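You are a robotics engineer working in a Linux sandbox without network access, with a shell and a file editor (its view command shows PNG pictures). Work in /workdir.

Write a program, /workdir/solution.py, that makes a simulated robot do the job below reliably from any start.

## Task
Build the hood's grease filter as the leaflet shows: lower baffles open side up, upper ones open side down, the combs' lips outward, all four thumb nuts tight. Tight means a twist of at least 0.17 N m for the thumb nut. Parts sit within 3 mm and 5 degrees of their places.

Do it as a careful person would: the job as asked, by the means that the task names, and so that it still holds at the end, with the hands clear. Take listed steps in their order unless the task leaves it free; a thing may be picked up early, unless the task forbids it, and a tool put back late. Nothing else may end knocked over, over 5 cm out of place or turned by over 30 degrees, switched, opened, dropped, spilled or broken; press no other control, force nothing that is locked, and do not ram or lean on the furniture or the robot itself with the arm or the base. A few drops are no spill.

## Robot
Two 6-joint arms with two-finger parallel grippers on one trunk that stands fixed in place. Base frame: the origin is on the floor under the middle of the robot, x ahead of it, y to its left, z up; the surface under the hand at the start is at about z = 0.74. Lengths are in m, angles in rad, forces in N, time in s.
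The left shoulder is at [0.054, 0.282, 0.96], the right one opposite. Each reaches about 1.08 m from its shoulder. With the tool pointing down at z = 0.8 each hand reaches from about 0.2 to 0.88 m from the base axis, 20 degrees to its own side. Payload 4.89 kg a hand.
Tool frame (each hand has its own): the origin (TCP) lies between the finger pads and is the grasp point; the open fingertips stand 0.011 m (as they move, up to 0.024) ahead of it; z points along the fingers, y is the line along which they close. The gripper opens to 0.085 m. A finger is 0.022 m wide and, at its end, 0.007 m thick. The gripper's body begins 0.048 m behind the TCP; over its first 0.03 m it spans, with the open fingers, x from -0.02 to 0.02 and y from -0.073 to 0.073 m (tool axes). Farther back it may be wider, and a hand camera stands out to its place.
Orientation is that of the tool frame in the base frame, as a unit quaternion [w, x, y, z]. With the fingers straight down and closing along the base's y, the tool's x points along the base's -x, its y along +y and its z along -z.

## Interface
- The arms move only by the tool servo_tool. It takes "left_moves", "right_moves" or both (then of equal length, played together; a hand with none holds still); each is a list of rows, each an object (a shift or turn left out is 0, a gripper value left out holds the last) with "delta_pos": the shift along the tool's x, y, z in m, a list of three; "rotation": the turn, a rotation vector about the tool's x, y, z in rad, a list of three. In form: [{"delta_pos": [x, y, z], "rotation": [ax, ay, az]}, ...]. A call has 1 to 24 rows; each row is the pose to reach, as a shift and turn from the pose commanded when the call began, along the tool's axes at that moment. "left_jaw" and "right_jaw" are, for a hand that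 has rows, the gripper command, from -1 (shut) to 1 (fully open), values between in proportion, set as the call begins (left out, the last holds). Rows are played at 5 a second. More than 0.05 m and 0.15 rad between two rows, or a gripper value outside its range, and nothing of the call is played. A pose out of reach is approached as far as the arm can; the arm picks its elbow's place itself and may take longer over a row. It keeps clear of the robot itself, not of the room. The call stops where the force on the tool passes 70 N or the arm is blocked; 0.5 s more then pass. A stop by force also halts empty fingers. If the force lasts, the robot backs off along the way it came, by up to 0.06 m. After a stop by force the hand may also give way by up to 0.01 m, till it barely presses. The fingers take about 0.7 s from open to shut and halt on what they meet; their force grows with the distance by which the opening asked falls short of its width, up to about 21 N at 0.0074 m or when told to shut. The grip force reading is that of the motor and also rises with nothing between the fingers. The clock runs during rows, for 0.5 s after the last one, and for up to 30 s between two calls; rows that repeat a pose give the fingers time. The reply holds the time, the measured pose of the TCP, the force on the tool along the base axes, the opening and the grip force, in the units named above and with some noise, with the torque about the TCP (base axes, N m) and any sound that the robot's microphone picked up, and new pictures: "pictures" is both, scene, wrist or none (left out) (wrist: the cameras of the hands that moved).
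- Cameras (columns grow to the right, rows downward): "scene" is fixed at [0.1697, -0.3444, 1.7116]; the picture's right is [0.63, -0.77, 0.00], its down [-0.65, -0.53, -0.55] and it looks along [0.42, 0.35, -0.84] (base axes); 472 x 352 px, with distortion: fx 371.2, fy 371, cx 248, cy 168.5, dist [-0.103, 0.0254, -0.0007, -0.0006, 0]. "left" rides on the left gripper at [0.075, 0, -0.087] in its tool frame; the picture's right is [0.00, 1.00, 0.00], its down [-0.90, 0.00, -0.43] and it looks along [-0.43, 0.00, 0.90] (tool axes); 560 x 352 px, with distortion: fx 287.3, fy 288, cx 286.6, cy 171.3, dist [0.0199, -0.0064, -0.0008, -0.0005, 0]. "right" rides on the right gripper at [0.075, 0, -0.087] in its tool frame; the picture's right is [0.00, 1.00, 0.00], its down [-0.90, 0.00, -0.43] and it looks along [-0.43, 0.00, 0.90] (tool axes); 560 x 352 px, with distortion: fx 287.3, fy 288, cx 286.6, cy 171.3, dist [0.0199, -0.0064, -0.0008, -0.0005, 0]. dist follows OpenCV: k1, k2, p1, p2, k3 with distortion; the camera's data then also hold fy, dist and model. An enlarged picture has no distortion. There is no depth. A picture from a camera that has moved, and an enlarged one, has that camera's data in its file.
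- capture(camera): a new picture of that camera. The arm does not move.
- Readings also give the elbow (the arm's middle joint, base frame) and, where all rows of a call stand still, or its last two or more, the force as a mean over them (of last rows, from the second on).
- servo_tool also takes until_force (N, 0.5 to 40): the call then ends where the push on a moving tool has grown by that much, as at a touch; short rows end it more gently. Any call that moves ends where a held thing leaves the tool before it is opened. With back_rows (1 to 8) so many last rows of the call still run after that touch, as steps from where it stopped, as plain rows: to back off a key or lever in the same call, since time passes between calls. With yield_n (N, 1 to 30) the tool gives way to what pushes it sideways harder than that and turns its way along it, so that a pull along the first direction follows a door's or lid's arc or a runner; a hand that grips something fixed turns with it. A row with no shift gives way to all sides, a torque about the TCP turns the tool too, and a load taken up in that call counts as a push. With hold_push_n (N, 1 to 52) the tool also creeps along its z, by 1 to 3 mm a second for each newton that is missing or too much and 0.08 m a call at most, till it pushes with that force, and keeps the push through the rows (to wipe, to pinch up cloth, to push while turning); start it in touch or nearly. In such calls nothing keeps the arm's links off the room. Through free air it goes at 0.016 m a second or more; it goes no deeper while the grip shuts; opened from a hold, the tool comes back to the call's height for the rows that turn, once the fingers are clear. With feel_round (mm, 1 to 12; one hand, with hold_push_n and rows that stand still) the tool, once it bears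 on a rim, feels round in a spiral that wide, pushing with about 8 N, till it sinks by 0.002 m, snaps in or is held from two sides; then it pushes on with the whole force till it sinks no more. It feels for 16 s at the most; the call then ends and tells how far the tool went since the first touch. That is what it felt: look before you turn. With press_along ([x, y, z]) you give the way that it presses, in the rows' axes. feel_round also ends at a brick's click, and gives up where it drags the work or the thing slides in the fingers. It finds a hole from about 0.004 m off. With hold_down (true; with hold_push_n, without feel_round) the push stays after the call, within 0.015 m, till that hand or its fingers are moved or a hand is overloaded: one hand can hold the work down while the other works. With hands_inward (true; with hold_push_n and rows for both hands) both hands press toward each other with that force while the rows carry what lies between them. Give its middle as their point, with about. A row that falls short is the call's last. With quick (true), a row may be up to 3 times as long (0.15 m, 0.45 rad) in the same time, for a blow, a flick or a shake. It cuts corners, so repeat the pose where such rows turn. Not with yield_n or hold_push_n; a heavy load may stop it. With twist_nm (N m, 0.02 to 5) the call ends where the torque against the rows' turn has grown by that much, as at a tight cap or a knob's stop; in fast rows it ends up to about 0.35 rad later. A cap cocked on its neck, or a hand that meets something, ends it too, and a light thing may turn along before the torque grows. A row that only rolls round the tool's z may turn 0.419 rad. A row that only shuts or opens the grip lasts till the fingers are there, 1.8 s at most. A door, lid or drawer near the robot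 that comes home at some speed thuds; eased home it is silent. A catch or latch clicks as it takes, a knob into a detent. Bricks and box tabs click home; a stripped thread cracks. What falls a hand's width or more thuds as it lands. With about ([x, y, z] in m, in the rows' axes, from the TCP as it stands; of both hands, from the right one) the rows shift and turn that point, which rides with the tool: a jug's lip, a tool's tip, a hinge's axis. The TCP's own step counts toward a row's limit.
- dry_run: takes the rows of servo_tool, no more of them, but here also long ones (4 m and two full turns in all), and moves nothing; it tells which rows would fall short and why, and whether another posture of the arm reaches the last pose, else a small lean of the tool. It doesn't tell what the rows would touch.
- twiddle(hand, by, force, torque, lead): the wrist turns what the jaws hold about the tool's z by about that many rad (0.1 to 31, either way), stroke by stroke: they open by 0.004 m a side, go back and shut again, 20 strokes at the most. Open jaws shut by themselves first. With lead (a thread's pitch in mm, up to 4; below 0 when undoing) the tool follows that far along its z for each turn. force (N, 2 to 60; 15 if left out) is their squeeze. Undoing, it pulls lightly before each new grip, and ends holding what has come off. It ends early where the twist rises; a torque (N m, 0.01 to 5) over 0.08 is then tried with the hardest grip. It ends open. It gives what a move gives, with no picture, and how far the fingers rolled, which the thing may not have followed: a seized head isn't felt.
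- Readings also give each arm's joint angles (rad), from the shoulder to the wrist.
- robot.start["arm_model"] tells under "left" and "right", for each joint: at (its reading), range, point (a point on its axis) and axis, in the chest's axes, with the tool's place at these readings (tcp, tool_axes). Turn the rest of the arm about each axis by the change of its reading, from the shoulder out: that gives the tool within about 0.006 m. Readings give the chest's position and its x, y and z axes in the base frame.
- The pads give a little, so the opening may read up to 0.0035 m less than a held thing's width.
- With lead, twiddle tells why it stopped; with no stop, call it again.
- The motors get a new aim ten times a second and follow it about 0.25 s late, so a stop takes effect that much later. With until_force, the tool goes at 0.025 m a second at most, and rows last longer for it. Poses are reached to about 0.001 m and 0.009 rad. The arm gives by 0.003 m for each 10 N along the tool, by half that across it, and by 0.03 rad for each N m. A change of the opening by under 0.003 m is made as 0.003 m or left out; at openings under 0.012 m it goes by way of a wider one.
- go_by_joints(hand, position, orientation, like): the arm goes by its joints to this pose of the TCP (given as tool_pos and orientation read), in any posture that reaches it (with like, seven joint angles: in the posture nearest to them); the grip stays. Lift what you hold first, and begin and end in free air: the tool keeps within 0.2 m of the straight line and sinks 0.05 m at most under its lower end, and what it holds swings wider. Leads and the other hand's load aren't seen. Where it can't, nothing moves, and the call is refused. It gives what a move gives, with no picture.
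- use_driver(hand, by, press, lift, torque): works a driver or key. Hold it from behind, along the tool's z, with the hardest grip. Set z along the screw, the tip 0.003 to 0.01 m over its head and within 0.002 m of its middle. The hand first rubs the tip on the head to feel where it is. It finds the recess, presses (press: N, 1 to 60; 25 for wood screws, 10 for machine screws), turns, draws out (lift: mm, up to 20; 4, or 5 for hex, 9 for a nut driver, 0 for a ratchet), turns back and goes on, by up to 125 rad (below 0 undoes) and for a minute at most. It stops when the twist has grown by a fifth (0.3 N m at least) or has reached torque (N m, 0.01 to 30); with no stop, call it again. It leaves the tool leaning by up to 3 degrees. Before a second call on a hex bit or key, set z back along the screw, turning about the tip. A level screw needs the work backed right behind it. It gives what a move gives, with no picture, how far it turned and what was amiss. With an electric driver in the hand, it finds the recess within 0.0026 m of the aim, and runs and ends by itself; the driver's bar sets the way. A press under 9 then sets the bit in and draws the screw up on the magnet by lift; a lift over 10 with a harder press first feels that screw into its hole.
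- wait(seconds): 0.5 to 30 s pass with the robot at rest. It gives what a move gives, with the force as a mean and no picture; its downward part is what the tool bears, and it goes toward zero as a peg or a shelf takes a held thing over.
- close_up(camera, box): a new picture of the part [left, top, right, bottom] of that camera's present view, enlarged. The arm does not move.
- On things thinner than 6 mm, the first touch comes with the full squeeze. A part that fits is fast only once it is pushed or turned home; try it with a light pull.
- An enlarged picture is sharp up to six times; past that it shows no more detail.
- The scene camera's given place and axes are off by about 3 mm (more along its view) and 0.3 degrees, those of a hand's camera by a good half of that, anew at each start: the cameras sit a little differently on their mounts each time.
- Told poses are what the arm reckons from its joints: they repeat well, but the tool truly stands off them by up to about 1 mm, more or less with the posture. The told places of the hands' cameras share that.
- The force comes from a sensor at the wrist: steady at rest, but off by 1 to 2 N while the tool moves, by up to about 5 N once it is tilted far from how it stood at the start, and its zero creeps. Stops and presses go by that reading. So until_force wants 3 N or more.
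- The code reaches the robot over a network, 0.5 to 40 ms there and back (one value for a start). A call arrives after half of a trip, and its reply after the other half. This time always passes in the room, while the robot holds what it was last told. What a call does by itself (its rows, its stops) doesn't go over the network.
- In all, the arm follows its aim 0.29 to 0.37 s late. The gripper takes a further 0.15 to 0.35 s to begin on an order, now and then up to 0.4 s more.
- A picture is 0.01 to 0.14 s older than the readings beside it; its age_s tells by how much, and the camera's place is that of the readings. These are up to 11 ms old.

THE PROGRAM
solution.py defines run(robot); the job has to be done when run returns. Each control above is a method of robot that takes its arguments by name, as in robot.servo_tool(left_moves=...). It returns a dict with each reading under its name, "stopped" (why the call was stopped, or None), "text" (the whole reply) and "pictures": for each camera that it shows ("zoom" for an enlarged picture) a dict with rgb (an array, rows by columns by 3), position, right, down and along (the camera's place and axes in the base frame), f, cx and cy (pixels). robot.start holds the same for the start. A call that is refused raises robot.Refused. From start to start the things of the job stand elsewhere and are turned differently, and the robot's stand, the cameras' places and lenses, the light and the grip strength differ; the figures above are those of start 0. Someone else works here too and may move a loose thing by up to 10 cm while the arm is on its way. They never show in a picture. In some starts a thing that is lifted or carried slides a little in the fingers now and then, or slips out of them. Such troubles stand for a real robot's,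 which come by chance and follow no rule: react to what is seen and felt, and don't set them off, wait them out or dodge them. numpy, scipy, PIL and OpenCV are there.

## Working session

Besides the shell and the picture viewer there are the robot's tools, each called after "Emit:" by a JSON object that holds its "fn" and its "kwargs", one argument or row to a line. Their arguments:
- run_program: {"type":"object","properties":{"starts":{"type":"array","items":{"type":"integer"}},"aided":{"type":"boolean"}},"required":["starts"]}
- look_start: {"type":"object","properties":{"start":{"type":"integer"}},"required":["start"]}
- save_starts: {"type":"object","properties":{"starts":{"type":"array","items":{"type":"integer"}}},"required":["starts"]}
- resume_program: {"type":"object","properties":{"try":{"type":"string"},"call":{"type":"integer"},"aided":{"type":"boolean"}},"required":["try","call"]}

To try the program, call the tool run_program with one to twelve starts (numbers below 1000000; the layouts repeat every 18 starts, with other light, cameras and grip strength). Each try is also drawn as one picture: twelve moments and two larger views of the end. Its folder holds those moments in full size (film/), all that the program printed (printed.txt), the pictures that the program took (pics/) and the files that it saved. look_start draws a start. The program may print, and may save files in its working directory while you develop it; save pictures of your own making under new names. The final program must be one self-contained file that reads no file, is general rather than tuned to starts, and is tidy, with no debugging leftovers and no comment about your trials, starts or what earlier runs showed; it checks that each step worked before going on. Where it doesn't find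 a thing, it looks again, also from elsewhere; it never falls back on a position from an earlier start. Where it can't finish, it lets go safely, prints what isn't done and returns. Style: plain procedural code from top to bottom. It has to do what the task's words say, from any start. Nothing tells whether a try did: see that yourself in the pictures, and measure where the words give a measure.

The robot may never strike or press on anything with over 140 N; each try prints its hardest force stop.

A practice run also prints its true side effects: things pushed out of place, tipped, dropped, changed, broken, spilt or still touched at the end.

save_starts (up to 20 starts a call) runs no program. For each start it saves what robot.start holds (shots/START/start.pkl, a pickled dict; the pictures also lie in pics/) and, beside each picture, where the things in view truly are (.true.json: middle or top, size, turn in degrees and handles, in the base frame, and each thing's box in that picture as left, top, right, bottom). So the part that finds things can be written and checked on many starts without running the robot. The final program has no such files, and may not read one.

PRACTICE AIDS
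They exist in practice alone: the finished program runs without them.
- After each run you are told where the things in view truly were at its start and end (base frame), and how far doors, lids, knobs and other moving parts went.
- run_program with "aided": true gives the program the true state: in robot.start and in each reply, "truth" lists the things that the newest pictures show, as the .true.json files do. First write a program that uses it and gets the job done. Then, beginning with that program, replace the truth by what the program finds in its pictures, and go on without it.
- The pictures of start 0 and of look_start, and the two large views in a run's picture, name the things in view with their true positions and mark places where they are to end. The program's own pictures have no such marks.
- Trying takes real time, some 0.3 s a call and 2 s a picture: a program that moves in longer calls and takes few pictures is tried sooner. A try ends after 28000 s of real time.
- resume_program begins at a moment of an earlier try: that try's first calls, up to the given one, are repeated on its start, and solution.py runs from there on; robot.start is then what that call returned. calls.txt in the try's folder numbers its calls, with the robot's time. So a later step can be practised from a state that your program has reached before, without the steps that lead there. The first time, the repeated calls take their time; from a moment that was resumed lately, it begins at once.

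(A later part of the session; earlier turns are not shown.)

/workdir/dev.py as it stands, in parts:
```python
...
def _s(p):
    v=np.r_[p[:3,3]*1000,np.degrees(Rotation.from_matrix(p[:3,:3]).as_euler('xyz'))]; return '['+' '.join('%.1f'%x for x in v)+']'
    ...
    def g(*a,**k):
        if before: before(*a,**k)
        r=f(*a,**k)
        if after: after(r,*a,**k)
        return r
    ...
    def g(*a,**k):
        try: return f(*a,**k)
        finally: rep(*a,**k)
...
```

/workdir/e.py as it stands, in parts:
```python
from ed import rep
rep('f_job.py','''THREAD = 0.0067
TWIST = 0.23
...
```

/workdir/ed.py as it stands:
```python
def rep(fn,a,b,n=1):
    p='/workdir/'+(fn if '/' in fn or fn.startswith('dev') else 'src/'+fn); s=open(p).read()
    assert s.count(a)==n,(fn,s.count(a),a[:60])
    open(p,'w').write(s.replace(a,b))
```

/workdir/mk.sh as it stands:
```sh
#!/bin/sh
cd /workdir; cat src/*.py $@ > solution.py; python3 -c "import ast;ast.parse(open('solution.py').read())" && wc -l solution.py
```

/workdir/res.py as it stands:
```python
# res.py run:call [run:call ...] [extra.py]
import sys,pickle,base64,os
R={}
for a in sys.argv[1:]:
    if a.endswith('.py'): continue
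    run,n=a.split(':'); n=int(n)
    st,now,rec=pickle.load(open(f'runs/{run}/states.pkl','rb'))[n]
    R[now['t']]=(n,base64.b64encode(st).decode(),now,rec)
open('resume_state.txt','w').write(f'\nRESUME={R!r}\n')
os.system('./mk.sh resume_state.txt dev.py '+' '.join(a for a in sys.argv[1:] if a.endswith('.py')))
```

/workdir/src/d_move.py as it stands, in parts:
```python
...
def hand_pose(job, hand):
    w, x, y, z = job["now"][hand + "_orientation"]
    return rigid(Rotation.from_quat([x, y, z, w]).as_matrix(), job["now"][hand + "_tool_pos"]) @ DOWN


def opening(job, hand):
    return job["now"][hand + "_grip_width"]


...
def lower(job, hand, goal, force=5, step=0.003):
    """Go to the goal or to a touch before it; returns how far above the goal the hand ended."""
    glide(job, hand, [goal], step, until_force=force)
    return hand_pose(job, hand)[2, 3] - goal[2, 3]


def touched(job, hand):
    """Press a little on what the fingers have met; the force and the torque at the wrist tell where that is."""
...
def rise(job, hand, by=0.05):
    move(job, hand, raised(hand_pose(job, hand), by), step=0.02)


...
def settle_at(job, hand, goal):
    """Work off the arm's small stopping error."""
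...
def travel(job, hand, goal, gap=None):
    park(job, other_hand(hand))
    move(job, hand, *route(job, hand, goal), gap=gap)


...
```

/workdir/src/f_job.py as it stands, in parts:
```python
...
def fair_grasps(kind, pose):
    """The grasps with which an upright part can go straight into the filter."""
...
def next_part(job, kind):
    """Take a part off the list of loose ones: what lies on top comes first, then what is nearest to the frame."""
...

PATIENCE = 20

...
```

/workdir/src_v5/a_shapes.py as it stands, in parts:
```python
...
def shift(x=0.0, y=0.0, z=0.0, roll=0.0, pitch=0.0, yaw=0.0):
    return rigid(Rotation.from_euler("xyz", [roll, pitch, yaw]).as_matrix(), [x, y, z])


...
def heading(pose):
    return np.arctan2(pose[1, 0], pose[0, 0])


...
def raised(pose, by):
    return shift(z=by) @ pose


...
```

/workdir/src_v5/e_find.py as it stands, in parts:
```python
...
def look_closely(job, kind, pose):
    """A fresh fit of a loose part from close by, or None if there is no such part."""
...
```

```bash
cd /workdir && for r in 053; do grep -v "^~\|frame\|stock\|RECOVER\|close" runs/${r}_start206/log.txt | cut -c1-150 | head -60; echo; done
```

```text
== #26 t768  rail 12
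  plan left ROUGH [673.6 193.8 765.6 -1.7 0.0 -89.6] w 22.0 room 0.2
Trouble: the fingers met something above the rail
== #48 t826  rail 12
  plan left ROUGH [673.7 170.7 765.8 -1.4 -0.0 -89.6] w 22.0 room 0.4
  touched [688.3 160.3 750.8] hand [675.4 170.7 771.9 -1.1 0.2 -89.6] F [-0.4, 1.4, 6.1]
Trouble: the fingers met something above the rail
== #71 t863  rail 12
  plan left ROUGH [674.0 120.8 765.6 -1.1 -0.0 -89.6] w 22.0 room 0.2
  touched [684.5 119.6 749.4] hand [675.3 120.8 772.2 -0.7 0.1 -89.4] F [-0.4, 1.6, 6.3]
Trouble: the fingers met something above the rail
== #94 t900  rail 12
  plan left ROUGH [673.3 215.8 765.5 -0.9 -0.0 -89.6] w 22.0 room 0.5
  #100 lower short 9.1 F [0.3, 0.8, 0.7]
  dragged [657.3 145.7 739.2 0.9 0.0 90.4]
== #102 t915  rail 12
  plan left ROUGH [671.7 121.2 765.8 -0.0 0.3 89.9] w 22.0 room -0.8
Trouble: the fingers met something above the rail
== #124 t953  rail 12
  plan left fair [672.0 146.1 764.6 0.0 0.0 89.9] w 22.0 room -1.9
  #130 lower short 8.0 F [0.2, 0.8, 0.6]
  dragged [660.0 146.1 739.4 -1.3 0.2 89.9]
== #132 t968  rail 12
  plan left fair [671.7 145.6 764.6 0.0 0.0 -89.9] w 22.0 room -1.9
Trouble: the fingers met something above the rail
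== #154 t1006  rail 12
  plan left ROUGH [671.1 121.1 765.9 -1.6 0.1 90.0] w 22.0 room -1.9
  #160 lower short 7.0 F [0.3, 0.8, 0.6]
  dragged [659.9 146.0 739.6 -1.6 0.1 90.0]
== #162 t1021  rail 12
  plan left fair [669.0 146.3 764.6 0.0 0.0 89.6] w 22.0 room -2.1
Trouble: the fingers met something above the rail
== #184 t1058  rail 12
  plan left ROUGH [668.4 171.0 765.6 -1.8 0.0 89.7] w 22.0 room -2.4
  #190 lower short 7.2 F [0.2, 1.0, 0.7]
  dragged [657.1 146.1 739.4 -1.8 0.0 89.7]
== #192 t1074  rail 12
  plan left ROUGH [661.6 193.8 765.6 2.1 0.2 89.1] w 22.0 room -0.3
  #199 gripped left w 22.1 F [-0.2, 1.1, 2.4]
   #201 t1093 STOP stopped in row 4 (left hand): the held thing left the tool; the commanded pose is now the measured one 
Trouble: the rail slipped out of the left hand
== #217 t1118  rail 12
  plan left ROUGH [661.7 201.4 765.8 2.0 -0.1 88.8] w 22.0 room -0.1
  #224 gripped left w 22.1 F [0.6, 1.2, -0.1]
  #227 lower short 5.8 F [0.2, 0.5, 0.3]
  aside [381.0 -149.0 740.0 0.0 0.0 90.0]
== #229 t1146  rail 12
  plan right fair [381.9 -148.2 765.9 0.0 0.0 89.8] w 22.0 room 47.3
  #237 gripped right w 22.1 F [0.1, 0.2, 1.3]
  #239 held [0.0 -1.0 -26.7 0.1 -1.2 0.0] 0.91
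  #244 held [-0.1 0.6 -28.1 -0.1 0.2 -0.1] 0.88
  #250 lower short -0.6 F [0.4, 0.4, 0.1]
  seat rail 1 [0.1 -0.1 -0.1 0.1 -0.1 0.0] 0.94 False
  seat rail 1 [-0.1 -0.5 0.4 -0.3 -0.1 0.1] 0.78 True
The filter is built and its four nuts are tight.
== #261 t1205  end 13
END calls 261 placed 13 tight [0, 0, 0, 0] t 1205 real 240
```

```bash
cd /workdir && grep -n " 96[78]\.[0-9] s" runs/053_start206/calls.txt; cat > exp.py <<'EOF'

def build(job):
    kind='rail'; hand='left'
    pose=look_closely(job,kind,next_part(job,kind))
    _print('rail',_s(pose))
    grasp=min(fair_grasps(kind,pose),key=lambda g:abs(heading(g['hand'])+1.5))
    for spare,settle,off in ((0.003,0,0),(0.003,1,0),(0.003,1,-0.001),(0.002,1,0),(0.005,1,-0.002)):
        goal=shift(off)@grasp['hand']
        travel(job,hand,raised(goal,0.1),0.06)
        travel(job, hand, raised(goal, 0.035), grasp["width"] + spare)
        if settle: lower(job,hand,raised(goal,0.012),4); settle_at(job,hand,raised(goal,0.012))
        short=lower(job, hand, goal, 4,0.005)
        _print(spare,settle,off,'open %.1f short %.1f'%(1000*opening(job,hand),short*1000),'err',_s(inv(shift(*goal[:3,3]))@hand_pose(job,hand)),touched(job,hand)*1000 if short>0.002 else '')
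        rise(job,hand)
def finish(job): pass
EOF
python3 res.py 053_start206:132 exp.py
```

```text
536:536 968.2 s servo_tool
1596 solution.py
```

Emit:
{"fn": "resume_program", "kwargs": {
  "try": "053_start206",
  "call": 536
}}

```text
start 206: the program ran to its end; ended at 1038 s after 49 calls; force stops 0; side effects: none; picture: runs/054_start206/film.png
truly, at the start (base frame, m): grease filter frame middle [0.536, 0.142, 0.771], turned -88.0 degrees; baffle middle [0.507, 0.522, 0.756], turned 102.0 degrees; baffle middle [0.567, 0.655, 0.748], turned 65.0 degrees; baffle middle [0.565, 0.446, 0.756], turned -90.0 degrees; baffle middle [0.565, 0.386, 0.756], turned -90.0 degrees; baffle middle [0.565, 0.326, 0.756], turned -90.0 degrees; baffle middle [0.565, -0.117, 0.756], turned 90.0 degrees; baffle middle [0.565, -0.179, 0.756], turned 90.0 degrees; baffle middle [0.565, -0.241, 0.756], turned 90.0 degrees; baffle middle [0.565, -0.303, 0.756], turned 90.0 degrees; spacer comb middle [0.698, 0.446, 0.766], turned 90.0 degrees; clamp rail middle [0.707, 0.131, 0.76], turned -90.0 degrees; filter handle middle [0.565, -0.362, 0.767], turned 0.0 degrees; spacer comb middle [0.76, 0.446, 0.766], turned -90.0 degrees; clamp rail middle [0.763, 0.131, 0.76], turned -90.0 degrees; filter handle middle [0.48, -0.433, 0.767], turned 10.0 degrees
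truly, at the end (base frame, m): grease filter frame middle [0.536, 0.142, 0.771], turned -88.0 degrees; baffle middle [0.536, 0.141, 0.751], turned 92.0 degrees; baffle middle [0.534, 0.189, 0.751], turned 91.0 degrees; baffle middle [0.537, 0.095, 0.751], turned -88.0 degrees; baffle middle [0.533, 0.235, 0.751], turned -88.0 degrees; baffle middle [0.539, 0.049, 0.751], turned -88.0 degrees; baffle middle [0.534, 0.213, 0.771], turned 92.0 degrees; baffle middle [0.535, 0.167, 0.771], turned 92.0 degrees; baffle middle [0.537, 0.121, 0.771], turned 92.0 degrees; baffle middle [0.539, 0.074, 0.771], turned 92.0 degrees; spacer comb middle [0.456, 0.141, 0.769], turned 92.0 degrees; clamp rail middle [0.671, 0.146, 0.744], turned -90.0 degrees; filter handle middle [0.565, -0.362, 0.767], turned 0.0 degrees; spacer comb middle [0.616, 0.146, 0.769], turned -88.0 degrees; clamp rail middle [0.459, 0.14, 0.784], turned -88.0 degrees; filter handle middle [0.48, -0.433, 0.767], turned 10.0 degrees
rail [671.9 145.8 739.4 -0.6 0.0 90.0]
0.003 0 0 open 25.3 short 7.3 err [0.6 -0.2 7.3 0.3 -0.3 -90.4] [684.7 156.  748.7]
0.003 1 0 open 25.3 short 7.3 err [0.5 0.9 7.3 0.2 0.0 -90.4] [686.5 149.9 748.3]
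0.003 1 -0.001 open 25.3 short 7.6 err [0.7 0.2 7.6 0.2 -0.0 -89.8] [691.8 156.7 744.8]
0.002 1 0 open 24.3 short 7.5 err [0.5 0.3 7.5 -0.1 0.1 -89.8] [690.2 142.6 751.5]
0.005 1 -0.002 open 27.2 short 7.1 err [0.6 -0.4 7.1 0.3 0.0 -90.3] [689.7 146.9 747.2]
END calls 181 placed 12 tight [0, 0, 0, 0] t 1038 real 25
```

```bash
cd /workdir && python3 - <<'EOF'
from ed import rep
rep('f_job.py','PATIENCE = 20','PATIENCE = 30')
EOF
./mk.sh; python3 ver.py 044; python3 - <<'EOF'
import cv2,numpy as np
a,c=[cv2.imread(f'/workdir/pics/ver_{n}.png') for n in 'ac']
cv2.imwrite('/workdir/pics/m.png',np.vstack([a,c]))
EOF
```

```text
1476 solution.py
```

View /workdir/pics/m.png

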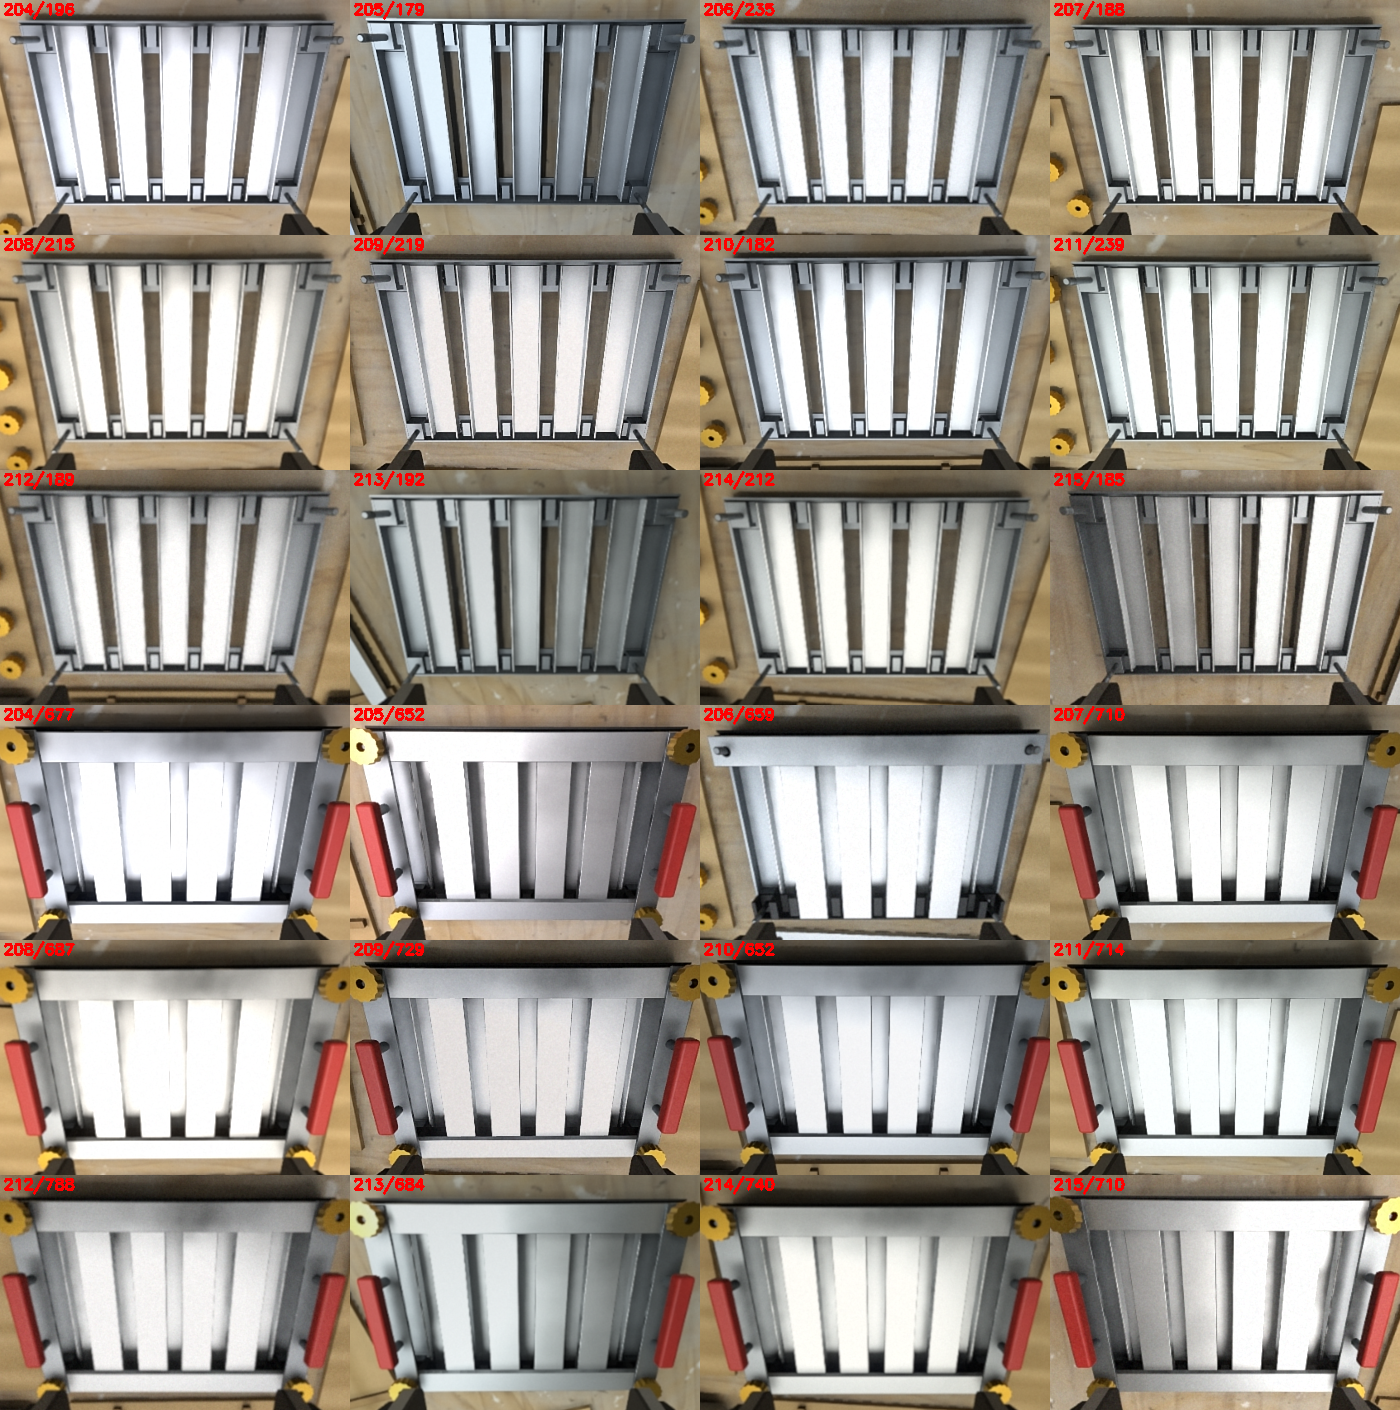

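```bash
cd /workdir && cp -r src src_v6 && cp solution.py final_v6.py && md5sum solution.py && awk 'length>120' solution.py | wc -l && diff -ru src_v5 src | grep "^[+-]" | cut -c1-130
```

```text
964eee5199a810ced529b46d9aca047f  solution.py
0
--- src_v5/d_move.py	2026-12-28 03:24:07.511483916 +0000
+++ src/d_move.py	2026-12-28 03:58:36.770808128 +0000
+def touched(job, hand):
+    """Press a little on what the fingers have met; the force and the torque at the wrist tell where that is."""
+    start, before = hand_pose(job, hand), dict(job["now"])
+    play(job, hand, [start @ shift(z=-0.003)] * 3)
+    force, torque = (np.subtract(job["now"][hand + name], before[hand + name])
+                     for name in ("_contact_force", "_ft_torque"))
+    return apply(start, (0, 0, -tip_depth(opening(job, hand)))) + np.cross(force, torque) / (force @ force + 1)
+
+
--- src_v5/f_job.py	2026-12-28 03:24:07.511618247 +0000
+++ src/f_job.py	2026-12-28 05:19:23.506929107 +0000
-    """Press lightly on a part that lies too close to its neighbour and slide it aside."""
-    neighbours = cKDTree(known_points(job))
-    steps = [shift(*(by * level(grasp["hand"])[:3, 1])) for by in (-0.02, 0.02, -0.012, 0.012)]
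+    """Press lightly on a part and slide it away from what was seen or felt too close beside it."""
+    neighbours = cKDTree(np.vstack([known_points(job)] + job["bumps"]))
+    steps = [shift(*(side * by * level(grasp["hand"])[:3, 1])) for by in (0.02, 0.016, 0.012) for side in (-1, 1)]
+        job["bumps"] += [touched(job, hand)] if job["blocked"] else []
-    travel(job, hand, grasp["hand"] @ shift(z=0.035), grasp["width"] + SPARE)
+    """Take a part up. Where the fingers have met something beside it, every other try opens them only just enough."""
+    narrow = job["bumps"] and len(job["blocked"]) % 2 == 0
+    travel(job, hand, grasp["hand"] @ shift(z=0.035), grasp["width"] + (0.003 if narrow else SPARE))
-    job["blocked"], job["mirages"] = [], []
+    job["blocked"], job["bumps"], job["mirages"] = [], [], []
-    if (not has_room or len(job["blocked"]) > 2) and not might_sink:
+    # After each slide the grasp is tried, even if room is still short.
+    job["slid"] = (not has_room or len(job["blocked"]) > 2) and not might_sink and not job["slid"]
+    if job["slid"]:
-PATIENCE = 20
+PATIENCE = 30
-            "loose": [], "placed": [], "tightened": [0] * len(STUDS), "held": {}, "blocked": [], "mirages": [],
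-            "trails": {kind: [] for kind in PLACES}}
+            "loose": [], "placed": [], "tightened": [0] * len(STUDS), "held": {}, "blocked": [], "bumps": [],
+            "slid": False, "mirages": [], "trails": {kind: [] for kind in PLACES}}
```

Emit:
{"fn": "run_program", "kwargs": {
  "starts": [216,217,218,219,220,221,222,223,224,225,226,227]
}}

```text
start 216: the program ran to its end; ended at 1991 s after 646 calls; force stops 0; side effects: none; picture: runs/055_start216/film.png
truly, at the start (base frame, m): grease filter frame middle [0.66, 0.13, 0.771], turned -90.0 degrees; baffle middle [0.616, 0.637, 0.753], turned -131.0 degrees; baffle middle [0.654, 0.517, 0.756], turned -87.0 degrees; baffle middle [0.657, 0.457, 0.756], turned -87.0 degrees; baffle middle [0.66, 0.397, 0.756], turned -87.0 degrees; baffle middle [0.663, 0.338, 0.756], turned -87.0 degrees; baffle middle [0.665, -0.117, 0.756], turned 90.0 degrees; baffle middle [0.665, -0.179, 0.756], turned 90.0 degrees; baffle middle [0.665, -0.241, 0.756], turned 90.0 degrees; baffle middle [0.665, -0.303, 0.756], turned 90.0 degrees; spacer comb middle [0.79, 0.464, 0.766], turned 93.0 degrees; clamp rail middle [0.807, 0.131, 0.76], turned -90.0 degrees; filter handle middle [0.665, -0.362, 0.767], turned 0.0 degrees; spacer comb middle [0.851, 0.467, 0.766], turned -87.0 degrees; clamp rail middle [0.863, 0.131, 0.76], turned -90.0 degrees; filter handle middle [0.665, -0.416, 0.767], turned 0.0 degrees
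truly, at the end (base frame, m): grease filter frame middle [0.659, 0.13, 0.771], turned -90.0 degrees; baffle middle [0.658, 0.221, 0.751], turned -90.0 degrees; baffle middle [0.658, 0.175, 0.751], turned -90.0 degrees; baffle middle [0.658, 0.129, 0.751], turned -90.0 degrees; baffle middle [0.658, 0.083, 0.751], turned -90.0 degrees; baffle middle [0.659, 0.037, 0.751], turned -90.0 degrees; baffle middle [0.659, 0.2, 0.771], turned 90.0 degrees; baffle middle [0.659, 0.154, 0.771], turned 90.0 degrees; baffle middle [0.659, 0.108, 0.771], turned 90.0 degrees; baffle middle [0.66, 0.061, 0.771], turned 90.0 degrees; spacer comb middle [0.58, 0.13, 0.769], turned 90.0 degrees; clamp rail middle [0.581, 0.13, 0.784], turned 91.0 degrees; filter handle middle [0.66, 0.008, 0.806], turned 0.0 degrees; spacer comb middle [0.738, 0.131, 0.769], turned -90.0 degrees; clamp rail middle [0.737, 0.131, 0.783], turned -90.0 degrees; filter handle middle [0.658, 0.252, 0.806], turned 0.0 degrees
Trouble: the fingers shut to 0.0000 m, which is no nut
The filter is built and its four nuts are tight.

start 217: the program ran to its end; ended at 2057 s after 651 calls; force stops 0; side effects: none; picture: runs/055_start217/film.png
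truly, at the start (base frame, m): grease filter frame middle [0.604, 0.033, 0.771], turned -92.0 degrees; baffle middle [0.505, 0.548, 0.748], turned 103.0 degrees; baffle middle [0.615, 0.406, 0.756], turned -90.0 degrees; baffle middle [0.541, 0.342, 0.756], turned 95.0 degrees; baffle middle [0.601, 0.281, 0.756], turned 83.0 degrees; baffle middle [0.615, 0.226, 0.756], turned -90.0 degrees; baffle middle [0.615, -0.217, 0.756], turned 90.0 degrees; baffle middle [0.615, -0.279, 0.756], turned 90.0 degrees; baffle middle [0.615, -0.341, 0.756], turned 90.0 degrees; baffle middle [0.615, -0.403, 0.756], turned 90.0 degrees; spacer comb middle [0.748, 0.346, 0.766], turned 90.0 degrees; clamp rail middle [0.757, 0.031, 0.76], turned -90.0 degrees; filter handle middle [0.615, -0.462, 0.767], turned 0.0 degrees; spacer comb middle [0.81, 0.346, 0.766], turned -90.0 degrees; clamp rail middle [0.813, 0.031, 0.76], turned -90.0 degrees; filter handle middle [0.615, -0.516, 0.767], turned 0.0 degrees
truly, at the end (base frame, m): grease filter frame middle [0.603, 0.03, 0.771], turned -92.0 degrees; baffle middle [0.606, 0.123, 0.751], turned 88.0 degrees; baffle middle [0.604, 0.076, 0.751], turned -92.0 degrees; baffle middle [0.603, 0.03, 0.751], turned 88.0 degrees; baffle middle [0.601, -0.016, 0.751], turned 88.0 degrees; baffle middle [0.6, -0.062, 0.751], turned -92.0 degrees; baffle middle [0.605, 0.101, 0.771], turned 88.0 degrees; baffle middle [0.604, 0.055, 0.771], turned 88.0 degrees; baffle middle [0.603, 0.009, 0.771], turned 88.0 degrees; baffle middle [0.6, -0.038, 0.771], turned 88.0 degrees; spacer comb middle [0.523, 0.034, 0.769], turned 88.0 degrees; clamp rail middle [0.525, 0.033, 0.784], turned 88.0 degrees; filter handle middle [0.607, 0.153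, 0.806], turned -2.0 degrees; spacer comb middle [0.683, 0.029, 0.769], turned -92.0 degrees; clamp rail middle [0.681, 0.028, 0.783], turned 88.0 degrees; filter handle middle [0.6, -0.091, 0.806], turned -2.0 degrees
The filter is built and its four nuts are tight.

start 218: the program ran to its end; ended at 1960 s after 654 calls; force stops 0; side effects: none; picture: runs/055_start218/film.png
truly, at the start (base frame, m): grease filter frame middle [0.662, 0.117, 0.771], turned -170.0 degrees; baffle middle [0.645, 0.639, 0.748], turned -72.0 degrees; baffle middle [0.703, 0.496, 0.756], turned -90.0 degrees; baffle middle [0.703, 0.436, 0.756], turned -90.0 degrees; baffle middle [0.703, 0.376, 0.756], turned -90.0 degrees; baffle middle [0.654, 0.307, 0.756], turned -116.0 degrees; baffle middle [0.695, -0.12, 0.756], turned 85.0 degrees; baffle middle [0.69, -0.182, 0.756], turned 85.0 degrees; baffle middle [0.684, -0.244, 0.756], turned 85.0 degrees; baffle middle [0.679, -0.306, 0.756], turned 85.0 degrees; spacer comb middle [0.831, 0.466, 0.766], turned 84.0 degrees; clamp rail middle [0.857, 0.131, 0.76], turned -90.0 degrees; filter handle middle [0.626, -0.372, 0.767], turned 179.0 degrees; spacer comb middle [0.898, 0.437, 0.766], turned -90.0 degrees; clamp rail middle [0.913, 0.131, 0.76], turned -90.0 degrees; filter handle middle [0.67, -0.418, 0.767], turned -5.0 degrees
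truly, at the end (base frame, m): grease filter frame middle [0.66, 0.118, 0.771], turned -169.0 degrees; baffle middle [0.751, 0.135, 0.751], turned -169.0 degrees; baffle middle [0.705, 0.128, 0.751], turned -169.0 degrees; baffle middle [0.659, 0.118, 0.751], turned -169.0 degrees; baffle middle [0.614, 0.11, 0.751], turned -169.0 degrees; baffle middle [0.569, 0.102, 0.751], turned -169.0 degrees; baffle middle [0.729, 0.132, 0.771], turned 11.0 degrees; baffle middle [0.684, 0.124, 0.771], turned 11.0 degrees; baffle middle [0.592, 0.107, 0.771], turned 11.0 degrees; baffle middle [0.638, 0.115, 0.771], turned 11.0 degrees; spacer comb middle [0.646, 0.197, 0.769], turned 11.0 degrees; clamp rail middle [0.645, 0.195, 0.783], turned -169.0 degrees; filter handle middle [0.54, 0.095, 0.806], turned 101.0 degrees; spacer comb middle [0.675, 0.04, 0.769], turned -169.0 degrees; clamp rail middle [0.675, 0.042, 0.784], turned 11.0 degrees; filter handle middle [0.779, 0.141, 0.806], turned 101.0 degrees
Trouble: the lower baffle slipped out of the left hand
Trouble: the nut slipped out of the right hand
The filter is built and its four nuts are tight.

start 219: the program ran to its end; ended at 1917 s after 593 calls; force stops 0; side effects: none; picture: runs/055_start219/film.png
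truly, at the start (base frame, m): grease filter frame middle [0.58, 0.084, 0.771], turned -8.0 degrees; baffle middle [0.577, 0.599, 0.748], turned 130.0 degrees; baffle middle [0.665, 0.456, 0.756], turned -90.0 degrees; baffle middle [0.648, 0.393, 0.756], turned 84.0 degrees; baffle middle [0.665, 0.336, 0.756], turned -90.0 degrees; baffle middle [0.639, 0.268, 0.756], turned 85.0 degrees; baffle middle [0.665, -0.167, 0.756], turned 90.0 degrees; baffle middle [0.665, -0.229, 0.756], turned 90.0 degrees; baffle middle [0.665, -0.291, 0.756], turned 90.0 degrees; baffle middle [0.665, -0.353, 0.756], turned 90.0 degrees; spacer comb middle [0.798, 0.396, 0.766], turned 90.0 degrees; clamp rail middle [0.807, 0.081, 0.76], turned -90.0 degrees; filter handle middle [0.665, -0.412, 0.767], turned 0.0 degrees; spacer comb middle [0.86, 0.396, 0.766], turned -90.0 degrees; clamp rail middle [0.863, 0.081, 0.76], turned -90.0 degrees; filter handle middle [0.557, -0.469, 0.766], turned -175.0 degrees
truly, at the end (base frame, m): grease filter frame middle [0.58, 0.084, 0.771], turned -8.0 degrees; baffle middle [0.625, 0.077, 0.751], turned 172.0 degrees; baffle middle [0.579, 0.083, 0.751], turned -8.0 degrees; baffle middle [0.671, 0.071, 0.751], turned 172.0 degrees; baffle middle [0.533, 0.09, 0.751], turned -8.0 degrees; baffle middle [0.488, 0.096, 0.751], turned 172.0 degrees; baffle middle [0.51, 0.093, 0.771], turned 172.0 degrees; baffle middle [0.555, 0.087, 0.771], turned 172.0 degrees; baffle middle [0.601, 0.081, 0.771], turned 172.0 degrees; baffle middle [0.647, 0.074, 0.771], turned 172.0 degrees; spacer comb middle [0.59, 0.162, 0.769], turned -8.0 degrees; clamp rail middle [0.569, 0.006, 0.784], turned -8.0 degrees; filter handle middle [0.458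, 0.1, 0.807], turned 82.0 degrees; spacer comb middle [0.568, 0.005, 0.769], turned 172.0 degrees; clamp rail middle [0.589, 0.161, 0.784], turned -8.0 degrees; filter handle middle [0.7, 0.067, 0.807], turned -98.0 degrees
The filter is built and its four nuts are tight.

start 220: the program ran to its end; ended at 1941 s after 604 calls; force stops 0; side effects: none; picture: runs/055_start220/film.png
truly, at the start (base frame, m): grease filter frame middle [0.66, 0.08, 0.771], turned -90.0 degrees; baffle middle [0.662, 0.603, 0.748], turned -106.0 degrees; baffle middle [0.649, 0.491, 0.756], turned -65.0 degrees; baffle middle [0.629, 0.391, 0.756], turned 89.0 degrees; baffle middle [0.665, 0.336, 0.756], turned -90.0 degrees; baffle middle [0.665, 0.276, 0.756], turned -90.0 degrees; baffle middle [0.649, -0.167, 0.756], turned 93.0 degrees; baffle middle [0.652, -0.229, 0.756], turned 93.0 degrees; baffle middle [0.655, -0.291, 0.756], turned 93.0 degrees; baffle middle [0.658, -0.353, 0.756], turned 93.0 degrees; spacer comb middle [0.798, 0.396, 0.766], turned 90.0 degrees; clamp rail middle [0.807, 0.081, 0.76], turned -90.0 degrees; filter handle middle [0.661, -0.412, 0.767], turned 3.0 degrees; spacer comb middle [0.86, 0.396, 0.766], turned -90.0 degrees; clamp rail middle [0.863, 0.081, 0.76], turned -90.0 degrees; filter handle middle [0.663, -0.465, 0.767], turned 3.0 degrees
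truly, at the end (base frame, m): grease filter frame middle [0.659, 0.083, 0.771], turned -90.0 degrees; baffle middle [0.659, 0.174, 0.751], turned -90.0 degrees; baffle middle [0.659, 0.128, 0.751], turned -90.0 degrees; baffle middle [0.658, 0.082, 0.751], turned 90.0 degrees; baffle middle [0.658, 0.036, 0.751], turned -90.0 degrees; baffle middle [0.659, -0.01, 0.751], turned -90.0 degrees; baffle middle [0.659, 0.153, 0.771], turned 90.0 degrees; baffle middle [0.659, 0.107, 0.771], turned 90.0 degrees; baffle middle [0.659, 0.061, 0.771], turned 90.0 degrees; baffle middle [0.658, 0.014, 0.771], turned 90.0 degrees; spacer comb middle [0.579, 0.084, 0.769], turned 90.0 degrees; clamp rail middle [0.581, 0.083, 0.784], turned -90.0 degrees; filter handle middle [0.66, 0.205, 0.806], turned 0.0 degrees; spacer comb middle [0.738, 0.083, 0.769], turned -90.0 degrees; clamp rail middle [0.737, 0.083, 0.783], turned -90.0 degrees; filter handle middle [0.659, -0.039, 0.806], turned 0.0 degrees
The filter is built and its four nuts are tight.

start 221: the program ran to its end; ended at 1962 s after 631 calls; force stops 0; side effects: none; picture: runs/055_start221/film.png
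truly, at the start (base frame, m): grease filter frame middle [0.545, 0.174, 0.771], turned 8.0 degrees; baffle middle [0.496, 0.653, 0.748], turned 102.0 degrees; baffle middle [0.615, 0.506, 0.756], turned -90.0 degrees; baffle middle [0.615, 0.446, 0.756], turned -90.0 degrees; baffle middle [0.615, 0.386, 0.756], turned -90.0 degrees; baffle middle [0.615, 0.326, 0.756], turned -90.0 degrees; baffle middle [0.596, -0.12, 0.756], turned 92.0 degrees; baffle middle [0.599, -0.182, 0.756], turned 92.0 degrees; baffle middle [0.601, -0.244, 0.756], turned 92.0 degrees; baffle middle [0.604, -0.306, 0.756], turned 92.0 degrees; spacer comb middle [0.748, 0.446, 0.766], turned 90.0 degrees; clamp rail middle [0.757, 0.131, 0.76], turned -90.0 degrees; filter handle middle [0.606, -0.365, 0.767], turned 2.0 degrees; spacer comb middle [0.794, 0.452, 0.766], turned 93.0 degrees; clamp rail middle [0.813, 0.131, 0.76], turned -90.0 degrees; filter handle middle [0.526, -0.437, 0.767], turned 20.0 degrees
truly, at the end (base frame, m): grease filter frame middle [0.544, 0.173, 0.771], turned 8.0 degrees; baffle middle [0.635, 0.186, 0.751], turned 7.0 degrees; baffle middle [0.589, 0.18, 0.751], turned -172.0 degrees; baffle middle [0.543, 0.174, 0.751], turned -172.0 degrees; baffle middle [0.497, 0.167, 0.751], turned -172.0 degrees; baffle middle [0.452, 0.162, 0.751], turned -172.0 degrees; baffle middle [0.475, 0.164, 0.771], turned 8.0 degrees; baffle middle [0.52, 0.17, 0.771], turned 8.0 degrees; baffle middle [0.613, 0.183, 0.771], turned 8.0 degrees; baffle middle [0.567, 0.176, 0.771], turned 8.0 degrees; spacer comb middle [0.533, 0.253, 0.769], turned 8.0 degrees; clamp rail middle [0.534, 0.251, 0.784], turned -172.0 degrees; filter handle middle [0.665, 0.189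, 0.806], turned -82.0 degrees; spacer comb middle [0.554, 0.095, 0.769], turned -172.0 degrees; clamp rail middle [0.554, 0.096, 0.783], turned -172.0 degrees; filter handle middle [0.423, 0.157, 0.806], turned -82.0 degrees
Trouble: the fingers shut to 0.0000 m, which is no upper baffle
The filter is built and its four nuts are tight.

start 222: the program ran to its end; ended at 1962 s after 625 calls; force stops 0; side effects: none; picture: runs/055_start222/film.png
truly, at the start (base frame, m): grease filter frame middle [0.531, 0.143, 0.771], turned -89.0 degrees; baffle middle [0.473, 0.657, 0.748], turned -72.0 degrees; baffle middle [0.565, 0.506, 0.756], turned -90.0 degrees; baffle middle [0.565, 0.446, 0.756], turned -90.0 degrees; baffle middle [0.565, 0.386, 0.756], turned -90.0 degrees; baffle middle [0.565, 0.326, 0.756], turned -90.0 degrees; baffle middle [0.565, -0.117, 0.756], turned 90.0 degrees; baffle middle [0.565, -0.179, 0.756], turned 90.0 degrees; baffle middle [0.565, -0.241, 0.756], turned 90.0 degrees; baffle middle [0.565, -0.303, 0.756], turned 90.0 degrees; spacer comb middle [0.698, 0.446, 0.766], turned 90.0 degrees; clamp rail middle [0.707, 0.131, 0.76], turned -90.0 degrees; filter handle middle [0.508, -0.372, 0.767], turned 176.0 degrees; spacer comb middle [0.76, 0.446, 0.766], turned -90.0 degrees; clamp rail middle [0.763, 0.131, 0.76], turned -90.0 degrees; filter handle middle [0.565, -0.416, 0.767], turned 0.0 degrees
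truly, at the end (base frame, m): grease filter frame middle [0.531, 0.142, 0.771], turned -89.0 degrees; baffle middle [0.528, 0.234, 0.751], turned -88.0 degrees; baffle middle [0.529, 0.188, 0.751], turned -89.0 degrees; baffle middle [0.53, 0.142, 0.751], turned -89.0 degrees; baffle middle [0.531, 0.096, 0.751], turned -89.0 degrees; baffle middle [0.532, 0.05, 0.751], turned -89.0 degrees; baffle middle [0.529, 0.213, 0.771], turned 91.0 degrees; baffle middle [0.529, 0.167, 0.771], turned 91.0 degrees; baffle middle [0.531, 0.121, 0.771], turned 91.0 degrees; baffle middle [0.532, 0.074, 0.771], turned 91.0 degrees; spacer comb middle [0.451, 0.141, 0.769], turned 91.0 degrees; clamp rail middle [0.452, 0.14, 0.784], turned -89.0 degrees; filter handle middle [0.527, 0.265, 0.807], turned -179.0 degrees; spacer comb middle [0.611, 0.145, 0.769], turned -89.0 degrees; clamp rail middle [0.609, 0.144, 0.784], turned -89.0 degrees; filter handle middle [0.532, 0.02, 0.807], turned 1.0 degrees
Trouble: the fingers shut to 0.0000 m, which is no lower baffle
The filter is built and its four nuts are tight.

start 223: the program ran to its end; ended at 2245 s after 656 calls; force stops 0; side effects: none; picture: runs/055_start223/film.png
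truly, at the start (base frame, m): grease filter frame middle [0.492, 0.053, 0.771], turned -3.0 degrees; baffle middle [0.539, 0.529, 0.756], turned 99.0 degrees; baffle middle [0.565, 0.456, 0.756], turned -90.0 degrees; baffle middle [0.565, 0.396, 0.756], turned -90.0 degrees; baffle middle [0.565, 0.336, 0.756], turned -90.0 degrees; baffle middle [0.565, 0.276, 0.756], turned -90.0 degrees; baffle middle [0.544, -0.164, 0.756], turned 90.0 degrees; baffle middle [0.544, -0.226, 0.756], turned 90.0 degrees; baffle middle [0.544, -0.288, 0.756], turned 90.0 degrees; baffle middle [0.544, -0.35, 0.756], turned 90.0 degrees; spacer comb middle [0.698, 0.396, 0.766], turned 90.0 degrees; clamp rail middle [0.707, 0.081, 0.76], turned -90.0 degrees; filter handle middle [0.544, -0.409, 0.767], turned 0.0 degrees; spacer comb middle [0.76, 0.396, 0.766], turned -90.0 degrees; clamp rail middle [0.763, 0.081, 0.76], turned -90.0 degrees; filter handle middle [0.544, -0.463, 0.767], turned 0.0 degrees
truly, at the end (base frame, m): grease filter frame middle [0.49, 0.052, 0.771], turned -3.0 degrees; baffle middle [0.536, 0.049, 0.751], turned 177.0 degrees; baffle middle [0.582, 0.046, 0.751], turned -3.0 degrees; baffle middle [0.49, 0.051, 0.751], turned -3.0 degrees; baffle middle [0.444, 0.053, 0.751], turned -3.0 degrees; baffle middle [0.398, 0.056, 0.751], turned -3.0 degrees; baffle middle [0.42, 0.055, 0.771], turned 177.0 degrees; baffle middle [0.466, 0.052, 0.771], turned 177.0 degrees; baffle middle [0.511, 0.05, 0.771], turned 177.0 degrees; baffle middle [0.558, 0.048, 0.771], turned 177.0 degrees; spacer comb middle [0.493, 0.131, 0.769], turned -3.0 degrees; clamp rail middle [0.487, -0.027, 0.784], turned 177.0 degrees; filter handle middle [0.368,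 0.059, 0.807], turned 87.0 degrees; spacer comb middle [0.485, -0.028, 0.769], turned 177.0 degrees; clamp rail middle [0.493, 0.129, 0.784], turned 177.0 degrees; filter handle middle [0.611, 0.045, 0.807], turned 87.0 degrees
Trouble: the nut slipped out of the right hand
The filter is built and its four nuts are tight.

start 224: the program ran to its end; ended at 1901 s after 652 calls; force stops 0; side effects: none; picture: runs/055_start224/film.png
truly, at the start (base frame, m): grease filter frame middle [0.536, 0.142, 0.771], turned -88.0 degrees; baffle middle [0.507, 0.522, 0.756], turned 102.0 degrees; baffle middle [0.567, 0.655, 0.748], turned 65.0 degrees; baffle middle [0.565, 0.446, 0.756], turned -90.0 degrees; baffle middle [0.565, 0.386, 0.756], turned -90.0 degrees; baffle middle [0.565, 0.326, 0.756], turned -90.0 degrees; baffle middle [0.565, -0.117, 0.756], turned 90.0 degrees; baffle middle [0.565, -0.179, 0.756], turned 90.0 degrees; baffle middle [0.565, -0.241, 0.756], turned 90.0 degrees; baffle middle [0.565, -0.303, 0.756], turned 90.0 degrees; spacer comb middle [0.698, 0.446, 0.766], turned 90.0 degrees; clamp rail middle [0.707, 0.131, 0.76], turned -90.0 degrees; filter handle middle [0.565, -0.362, 0.767], turned 0.0 degrees; spacer comb middle [0.76, 0.446, 0.766], turned -90.0 degrees; clamp rail middle [0.763, 0.131, 0.76], turned -90.0 degrees; filter handle middle [0.48, -0.433, 0.767], turned 10.0 degrees
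truly, at the end (base frame, m): grease filter frame middle [0.537, 0.141, 0.771], turned -89.0 degrees; baffle middle [0.535, 0.187, 0.751], turned 91.0 degrees; baffle middle [0.534, 0.233, 0.751], turned 92.0 degrees; baffle middle [0.536, 0.141, 0.751], turned -89.0 degrees; baffle middle [0.538, 0.095, 0.751], turned -89.0 degrees; baffle middle [0.538, 0.049, 0.751], turned -89.0 degrees; baffle middle [0.534, 0.212, 0.771], turned 92.0 degrees; baffle middle [0.536, 0.166, 0.771], turned 91.0 degrees; baffle middle [0.536, 0.12, 0.771], turned 91.0 degrees; baffle middle [0.538, 0.073, 0.771], turned 91.0 degrees; spacer comb middle [0.456, 0.14, 0.769], turned 91.0 degrees; clamp rail middle [0.459, 0.139, 0.784], turned -89.0 degrees; filter handle middle [0.533, 0.264, 0.806], turned 1.0 degrees; spacer comb middle [0.616, 0.144, 0.769], turned -89.0 degrees; clamp rail middle [0.615, 0.143, 0.783], turned -89.0 degrees; filter handle middle [0.539, 0.02, 0.806], turned 2.0 degrees
Trouble: the upper baffle slipped out of the right hand
The filter is built and its four nuts are tight.

start 225: the program ran to its end; ended at 1799 s after 597 calls; force stops 0; side effects: none; picture: runs/055_start225/film.png
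truly, at the start (base frame, m): grease filter frame middle [0.584, 0.143, 0.771], turned -90.0 degrees; baffle middle [0.655, 0.662, 0.748], turned -58.0 degrees; baffle middle [0.665, 0.506, 0.756], turned -90.0 degrees; baffle middle [0.665, 0.446, 0.756], turned -90.0 degrees; baffle middle [0.665, 0.386, 0.756], turned -90.0 degrees; baffle middle [0.665, 0.326, 0.756], turned -90.0 degrees; baffle middle [0.656, -0.112, 0.756], turned 90.0 degrees; baffle middle [0.656, -0.174, 0.756], turned 90.0 degrees; baffle middle [0.656, -0.236, 0.756], turned 90.0 degrees; baffle middle [0.656, -0.298, 0.756], turned 90.0 degrees; spacer comb middle [0.798, 0.446, 0.766], turned 90.0 degrees; clamp rail middle [0.807, 0.131, 0.76], turned -90.0 degrees; filter handle middle [0.656, -0.357, 0.767], turned 0.0 degrees; spacer comb middle [0.86, 0.446, 0.766], turned -90.0 degrees; clamp rail middle [0.863, 0.131, 0.76], turned -90.0 degrees; filter handle middle [0.608, -0.42, 0.767], turned -1.0 degrees
truly, at the end (base frame, m): grease filter frame middle [0.584, 0.144, 0.771], turned -90.0 degrees; baffle middle [0.584, 0.236, 0.751], turned -90.0 degrees; baffle middle [0.583, 0.189, 0.751], turned -90.0 degrees; baffle middle [0.583, 0.143, 0.751], turned -90.0 degrees; baffle middle [0.583, 0.097, 0.751], turned -90.0 degrees; baffle middle [0.583, 0.051, 0.751], turned -90.0 degrees; baffle middle [0.583, 0.214, 0.771], turned 90.0 degrees; baffle middle [0.583, 0.168, 0.771], turned 90.0 degrees; baffle middle [0.583, 0.122, 0.771], turned 90.0 degrees; baffle middle [0.583, 0.075, 0.771], turned 90.0 degrees; spacer comb middle [0.504, 0.144, 0.769], turned 90.0 degrees; clamp rail middle [0.506, 0.144, 0.784], turned -90.0 degrees; filter handle middle [0.583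, 0.265, 0.806], turned 0.0 degrees; spacer comb middle [0.663, 0.144, 0.769], turned -90.0 degrees; clamp rail middle [0.662, 0.144, 0.783], turned 90.0 degrees; filter handle middle [0.584, 0.022, 0.806], turned 0.0 degrees
The filter is built and its four nuts are tight.

start 226: the program ran to its end; ended at 2272 s after 751 calls; force stops 0; side effects: none; picture: runs/055_start226/film.png
truly, at the start (base frame, m): grease filter frame middle [0.588, 0.179, 0.771], turned -92.0 degrees; baffle middle [0.591, 0.696, 0.748], turned 115.0 degrees; baffle middle [0.607, 0.591, 0.756], turned -81.0 degrees; baffle middle [0.615, 0.496, 0.756], turned -90.0 degrees; baffle middle [0.615, 0.436, 0.756], turned -90.0 degrees; baffle middle [0.615, 0.376, 0.756], turned -90.0 degrees; baffle middle [0.62, -0.068, 0.756], turned 86.0 degrees; baffle middle [0.615, -0.13, 0.756], turned 86.0 degrees; baffle middle [0.611, -0.192, 0.756], turned 86.0 degrees; baffle middle [0.606, -0.254, 0.756], turned 86.0 degrees; spacer comb middle [0.753, 0.518, 0.766], turned -83.0 degrees; clamp rail middle [0.757, 0.181, 0.76], turned -90.0 degrees; filter handle middle [0.602, -0.313, 0.767], turned -4.0 degrees; spacer comb middle [0.81, 0.496, 0.766], turned -90.0 degrees; clamp rail middle [0.813, 0.181, 0.76], turned -90.0 degrees; filter handle middle [0.598, -0.367, 0.767], turned -4.0 degrees
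truly, at the end (base frame, m): grease filter frame middle [0.587, 0.179, 0.771], turned -92.0 degrees; baffle middle [0.584, 0.11, 0.771], turned 88.0 degrees; baffle middle [0.588, 0.225, 0.751], turned -91.0 degrees; baffle middle [0.586, 0.178, 0.751], turned -92.0 degrees; baffle middle [0.585, 0.132, 0.751], turned -92.0 degrees; baffle middle [0.583, 0.086, 0.751], turned -92.0 degrees; baffle middle [0.589, 0.249, 0.771], turned 88.0 degrees; baffle middle [0.589, 0.272, 0.751], turned -92.0 degrees; baffle middle [0.588, 0.203, 0.771], turned 88.0 degrees; baffle middle [0.586, 0.157, 0.771], turned 88.0 degrees; spacer comb middle [0.507, 0.182, 0.769], turned 88.0 degrees; clamp rail middle [0.508, 0.181, 0.784], turned 88.0 degrees; filter handle middle [0.583, 0.057, 0.807], turned -2.0 degrees; spacer comb middle [0.667, 0.177, 0.769], turned -92.0 degrees; clamp rail middle [0.665, 0.177, 0.784], turned 89.0 degrees; filter handle middle [0.59, 0.3, 0.807], turned 178.0 degrees
Trouble: the handle slipped out of the right hand
The filter is built and its four nuts are tight.

start 227: the program ran to its end; ended at 2108 s after 660 calls; force stops 0; side effects: none; picture: runs/055_start227/film.png
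truly, at the start (base frame, m): grease filter frame middle [0.689, 0.154, 0.771], turned -87.0 degrees; baffle middle [0.625, 0.576, 0.756], turned 103.0 degrees; baffle middle [0.702, 0.518, 0.756], turned -89.0 degrees; baffle middle [0.703, 0.458, 0.756], turned -89.0 degrees; baffle middle [0.704, 0.398, 0.756], turned -89.0 degrees; baffle middle [0.705, 0.338, 0.756], turned -89.0 degrees; baffle middle [0.7, -0.119, 0.756], turned 88.0 degrees; baffle middle [0.698, -0.181, 0.756], turned 88.0 degrees; baffle middle [0.695, -0.243, 0.756], turned 88.0 degrees; baffle middle [0.693, -0.305, 0.756], turned 88.0 degrees; spacer comb middle [0.846, 0.495, 0.766], turned 96.0 degrees; clamp rail middle [0.857, 0.131, 0.76], turned -90.0 degrees; filter handle middle [0.647, -0.36, 0.767], turned -7.0 degrees; spacer comb middle [0.898, 0.462, 0.766], turned -89.0 degrees; clamp rail middle [0.913, 0.131, 0.76], turned -90.0 degrees; filter handle middle [0.649, -0.43, 0.767], turned 178.0 degrees
truly, at the end (base frame, m): grease filter frame middle [0.688, 0.156, 0.771], turned -88.0 degrees; baffle middle [0.684, 0.247, 0.751], turned 92.0 degrees; baffle middle [0.685, 0.201, 0.751], turned -88.0 degrees; baffle middle [0.688, 0.155, 0.751], turned -88.0 degrees; baffle middle [0.69, 0.109, 0.751], turned -88.0 degrees; baffle middle [0.691, 0.063, 0.751], turned -88.0 degrees; baffle middle [0.685, 0.226, 0.771], turned 92.0 degrees; baffle middle [0.687, 0.18, 0.771], turned 92.0 degrees; baffle middle [0.688, 0.134, 0.771], turned 92.0 degrees; baffle middle [0.691, 0.087, 0.771], turned 92.0 degrees; spacer comb middle [0.767, 0.16, 0.769], turned -88.0 degrees; clamp rail middle [0.609, 0.151, 0.784], turned -88.0 degrees; filter handle middle [0.692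, 0.034, 0.807], turned 2.0 degrees; spacer comb middle [0.608, 0.153, 0.769], turned 92.0 degrees; clamp rail middle [0.766, 0.159, 0.784], turned 92.0 degrees; filter handle middle [0.684, 0.277, 0.807], turned -178.0 degrees
Trouble: the lower baffle slipped out of the left hand
Trouble: the lower baffle slipped out of the left hand
The filter is built and its four nuts are tight.
```

```bash
cd /workdir; python3 ver.py 055; python3 - <<'EOF'
import cv2,numpy as np
a,c=[cv2.imread(f'/workdir/pics/ver_{n}.png') for n in 'bc']
cv2.imwrite('/workdir/pics/m.png',np.vstack([a,c]))
EOF
```

```text
(no output)
```

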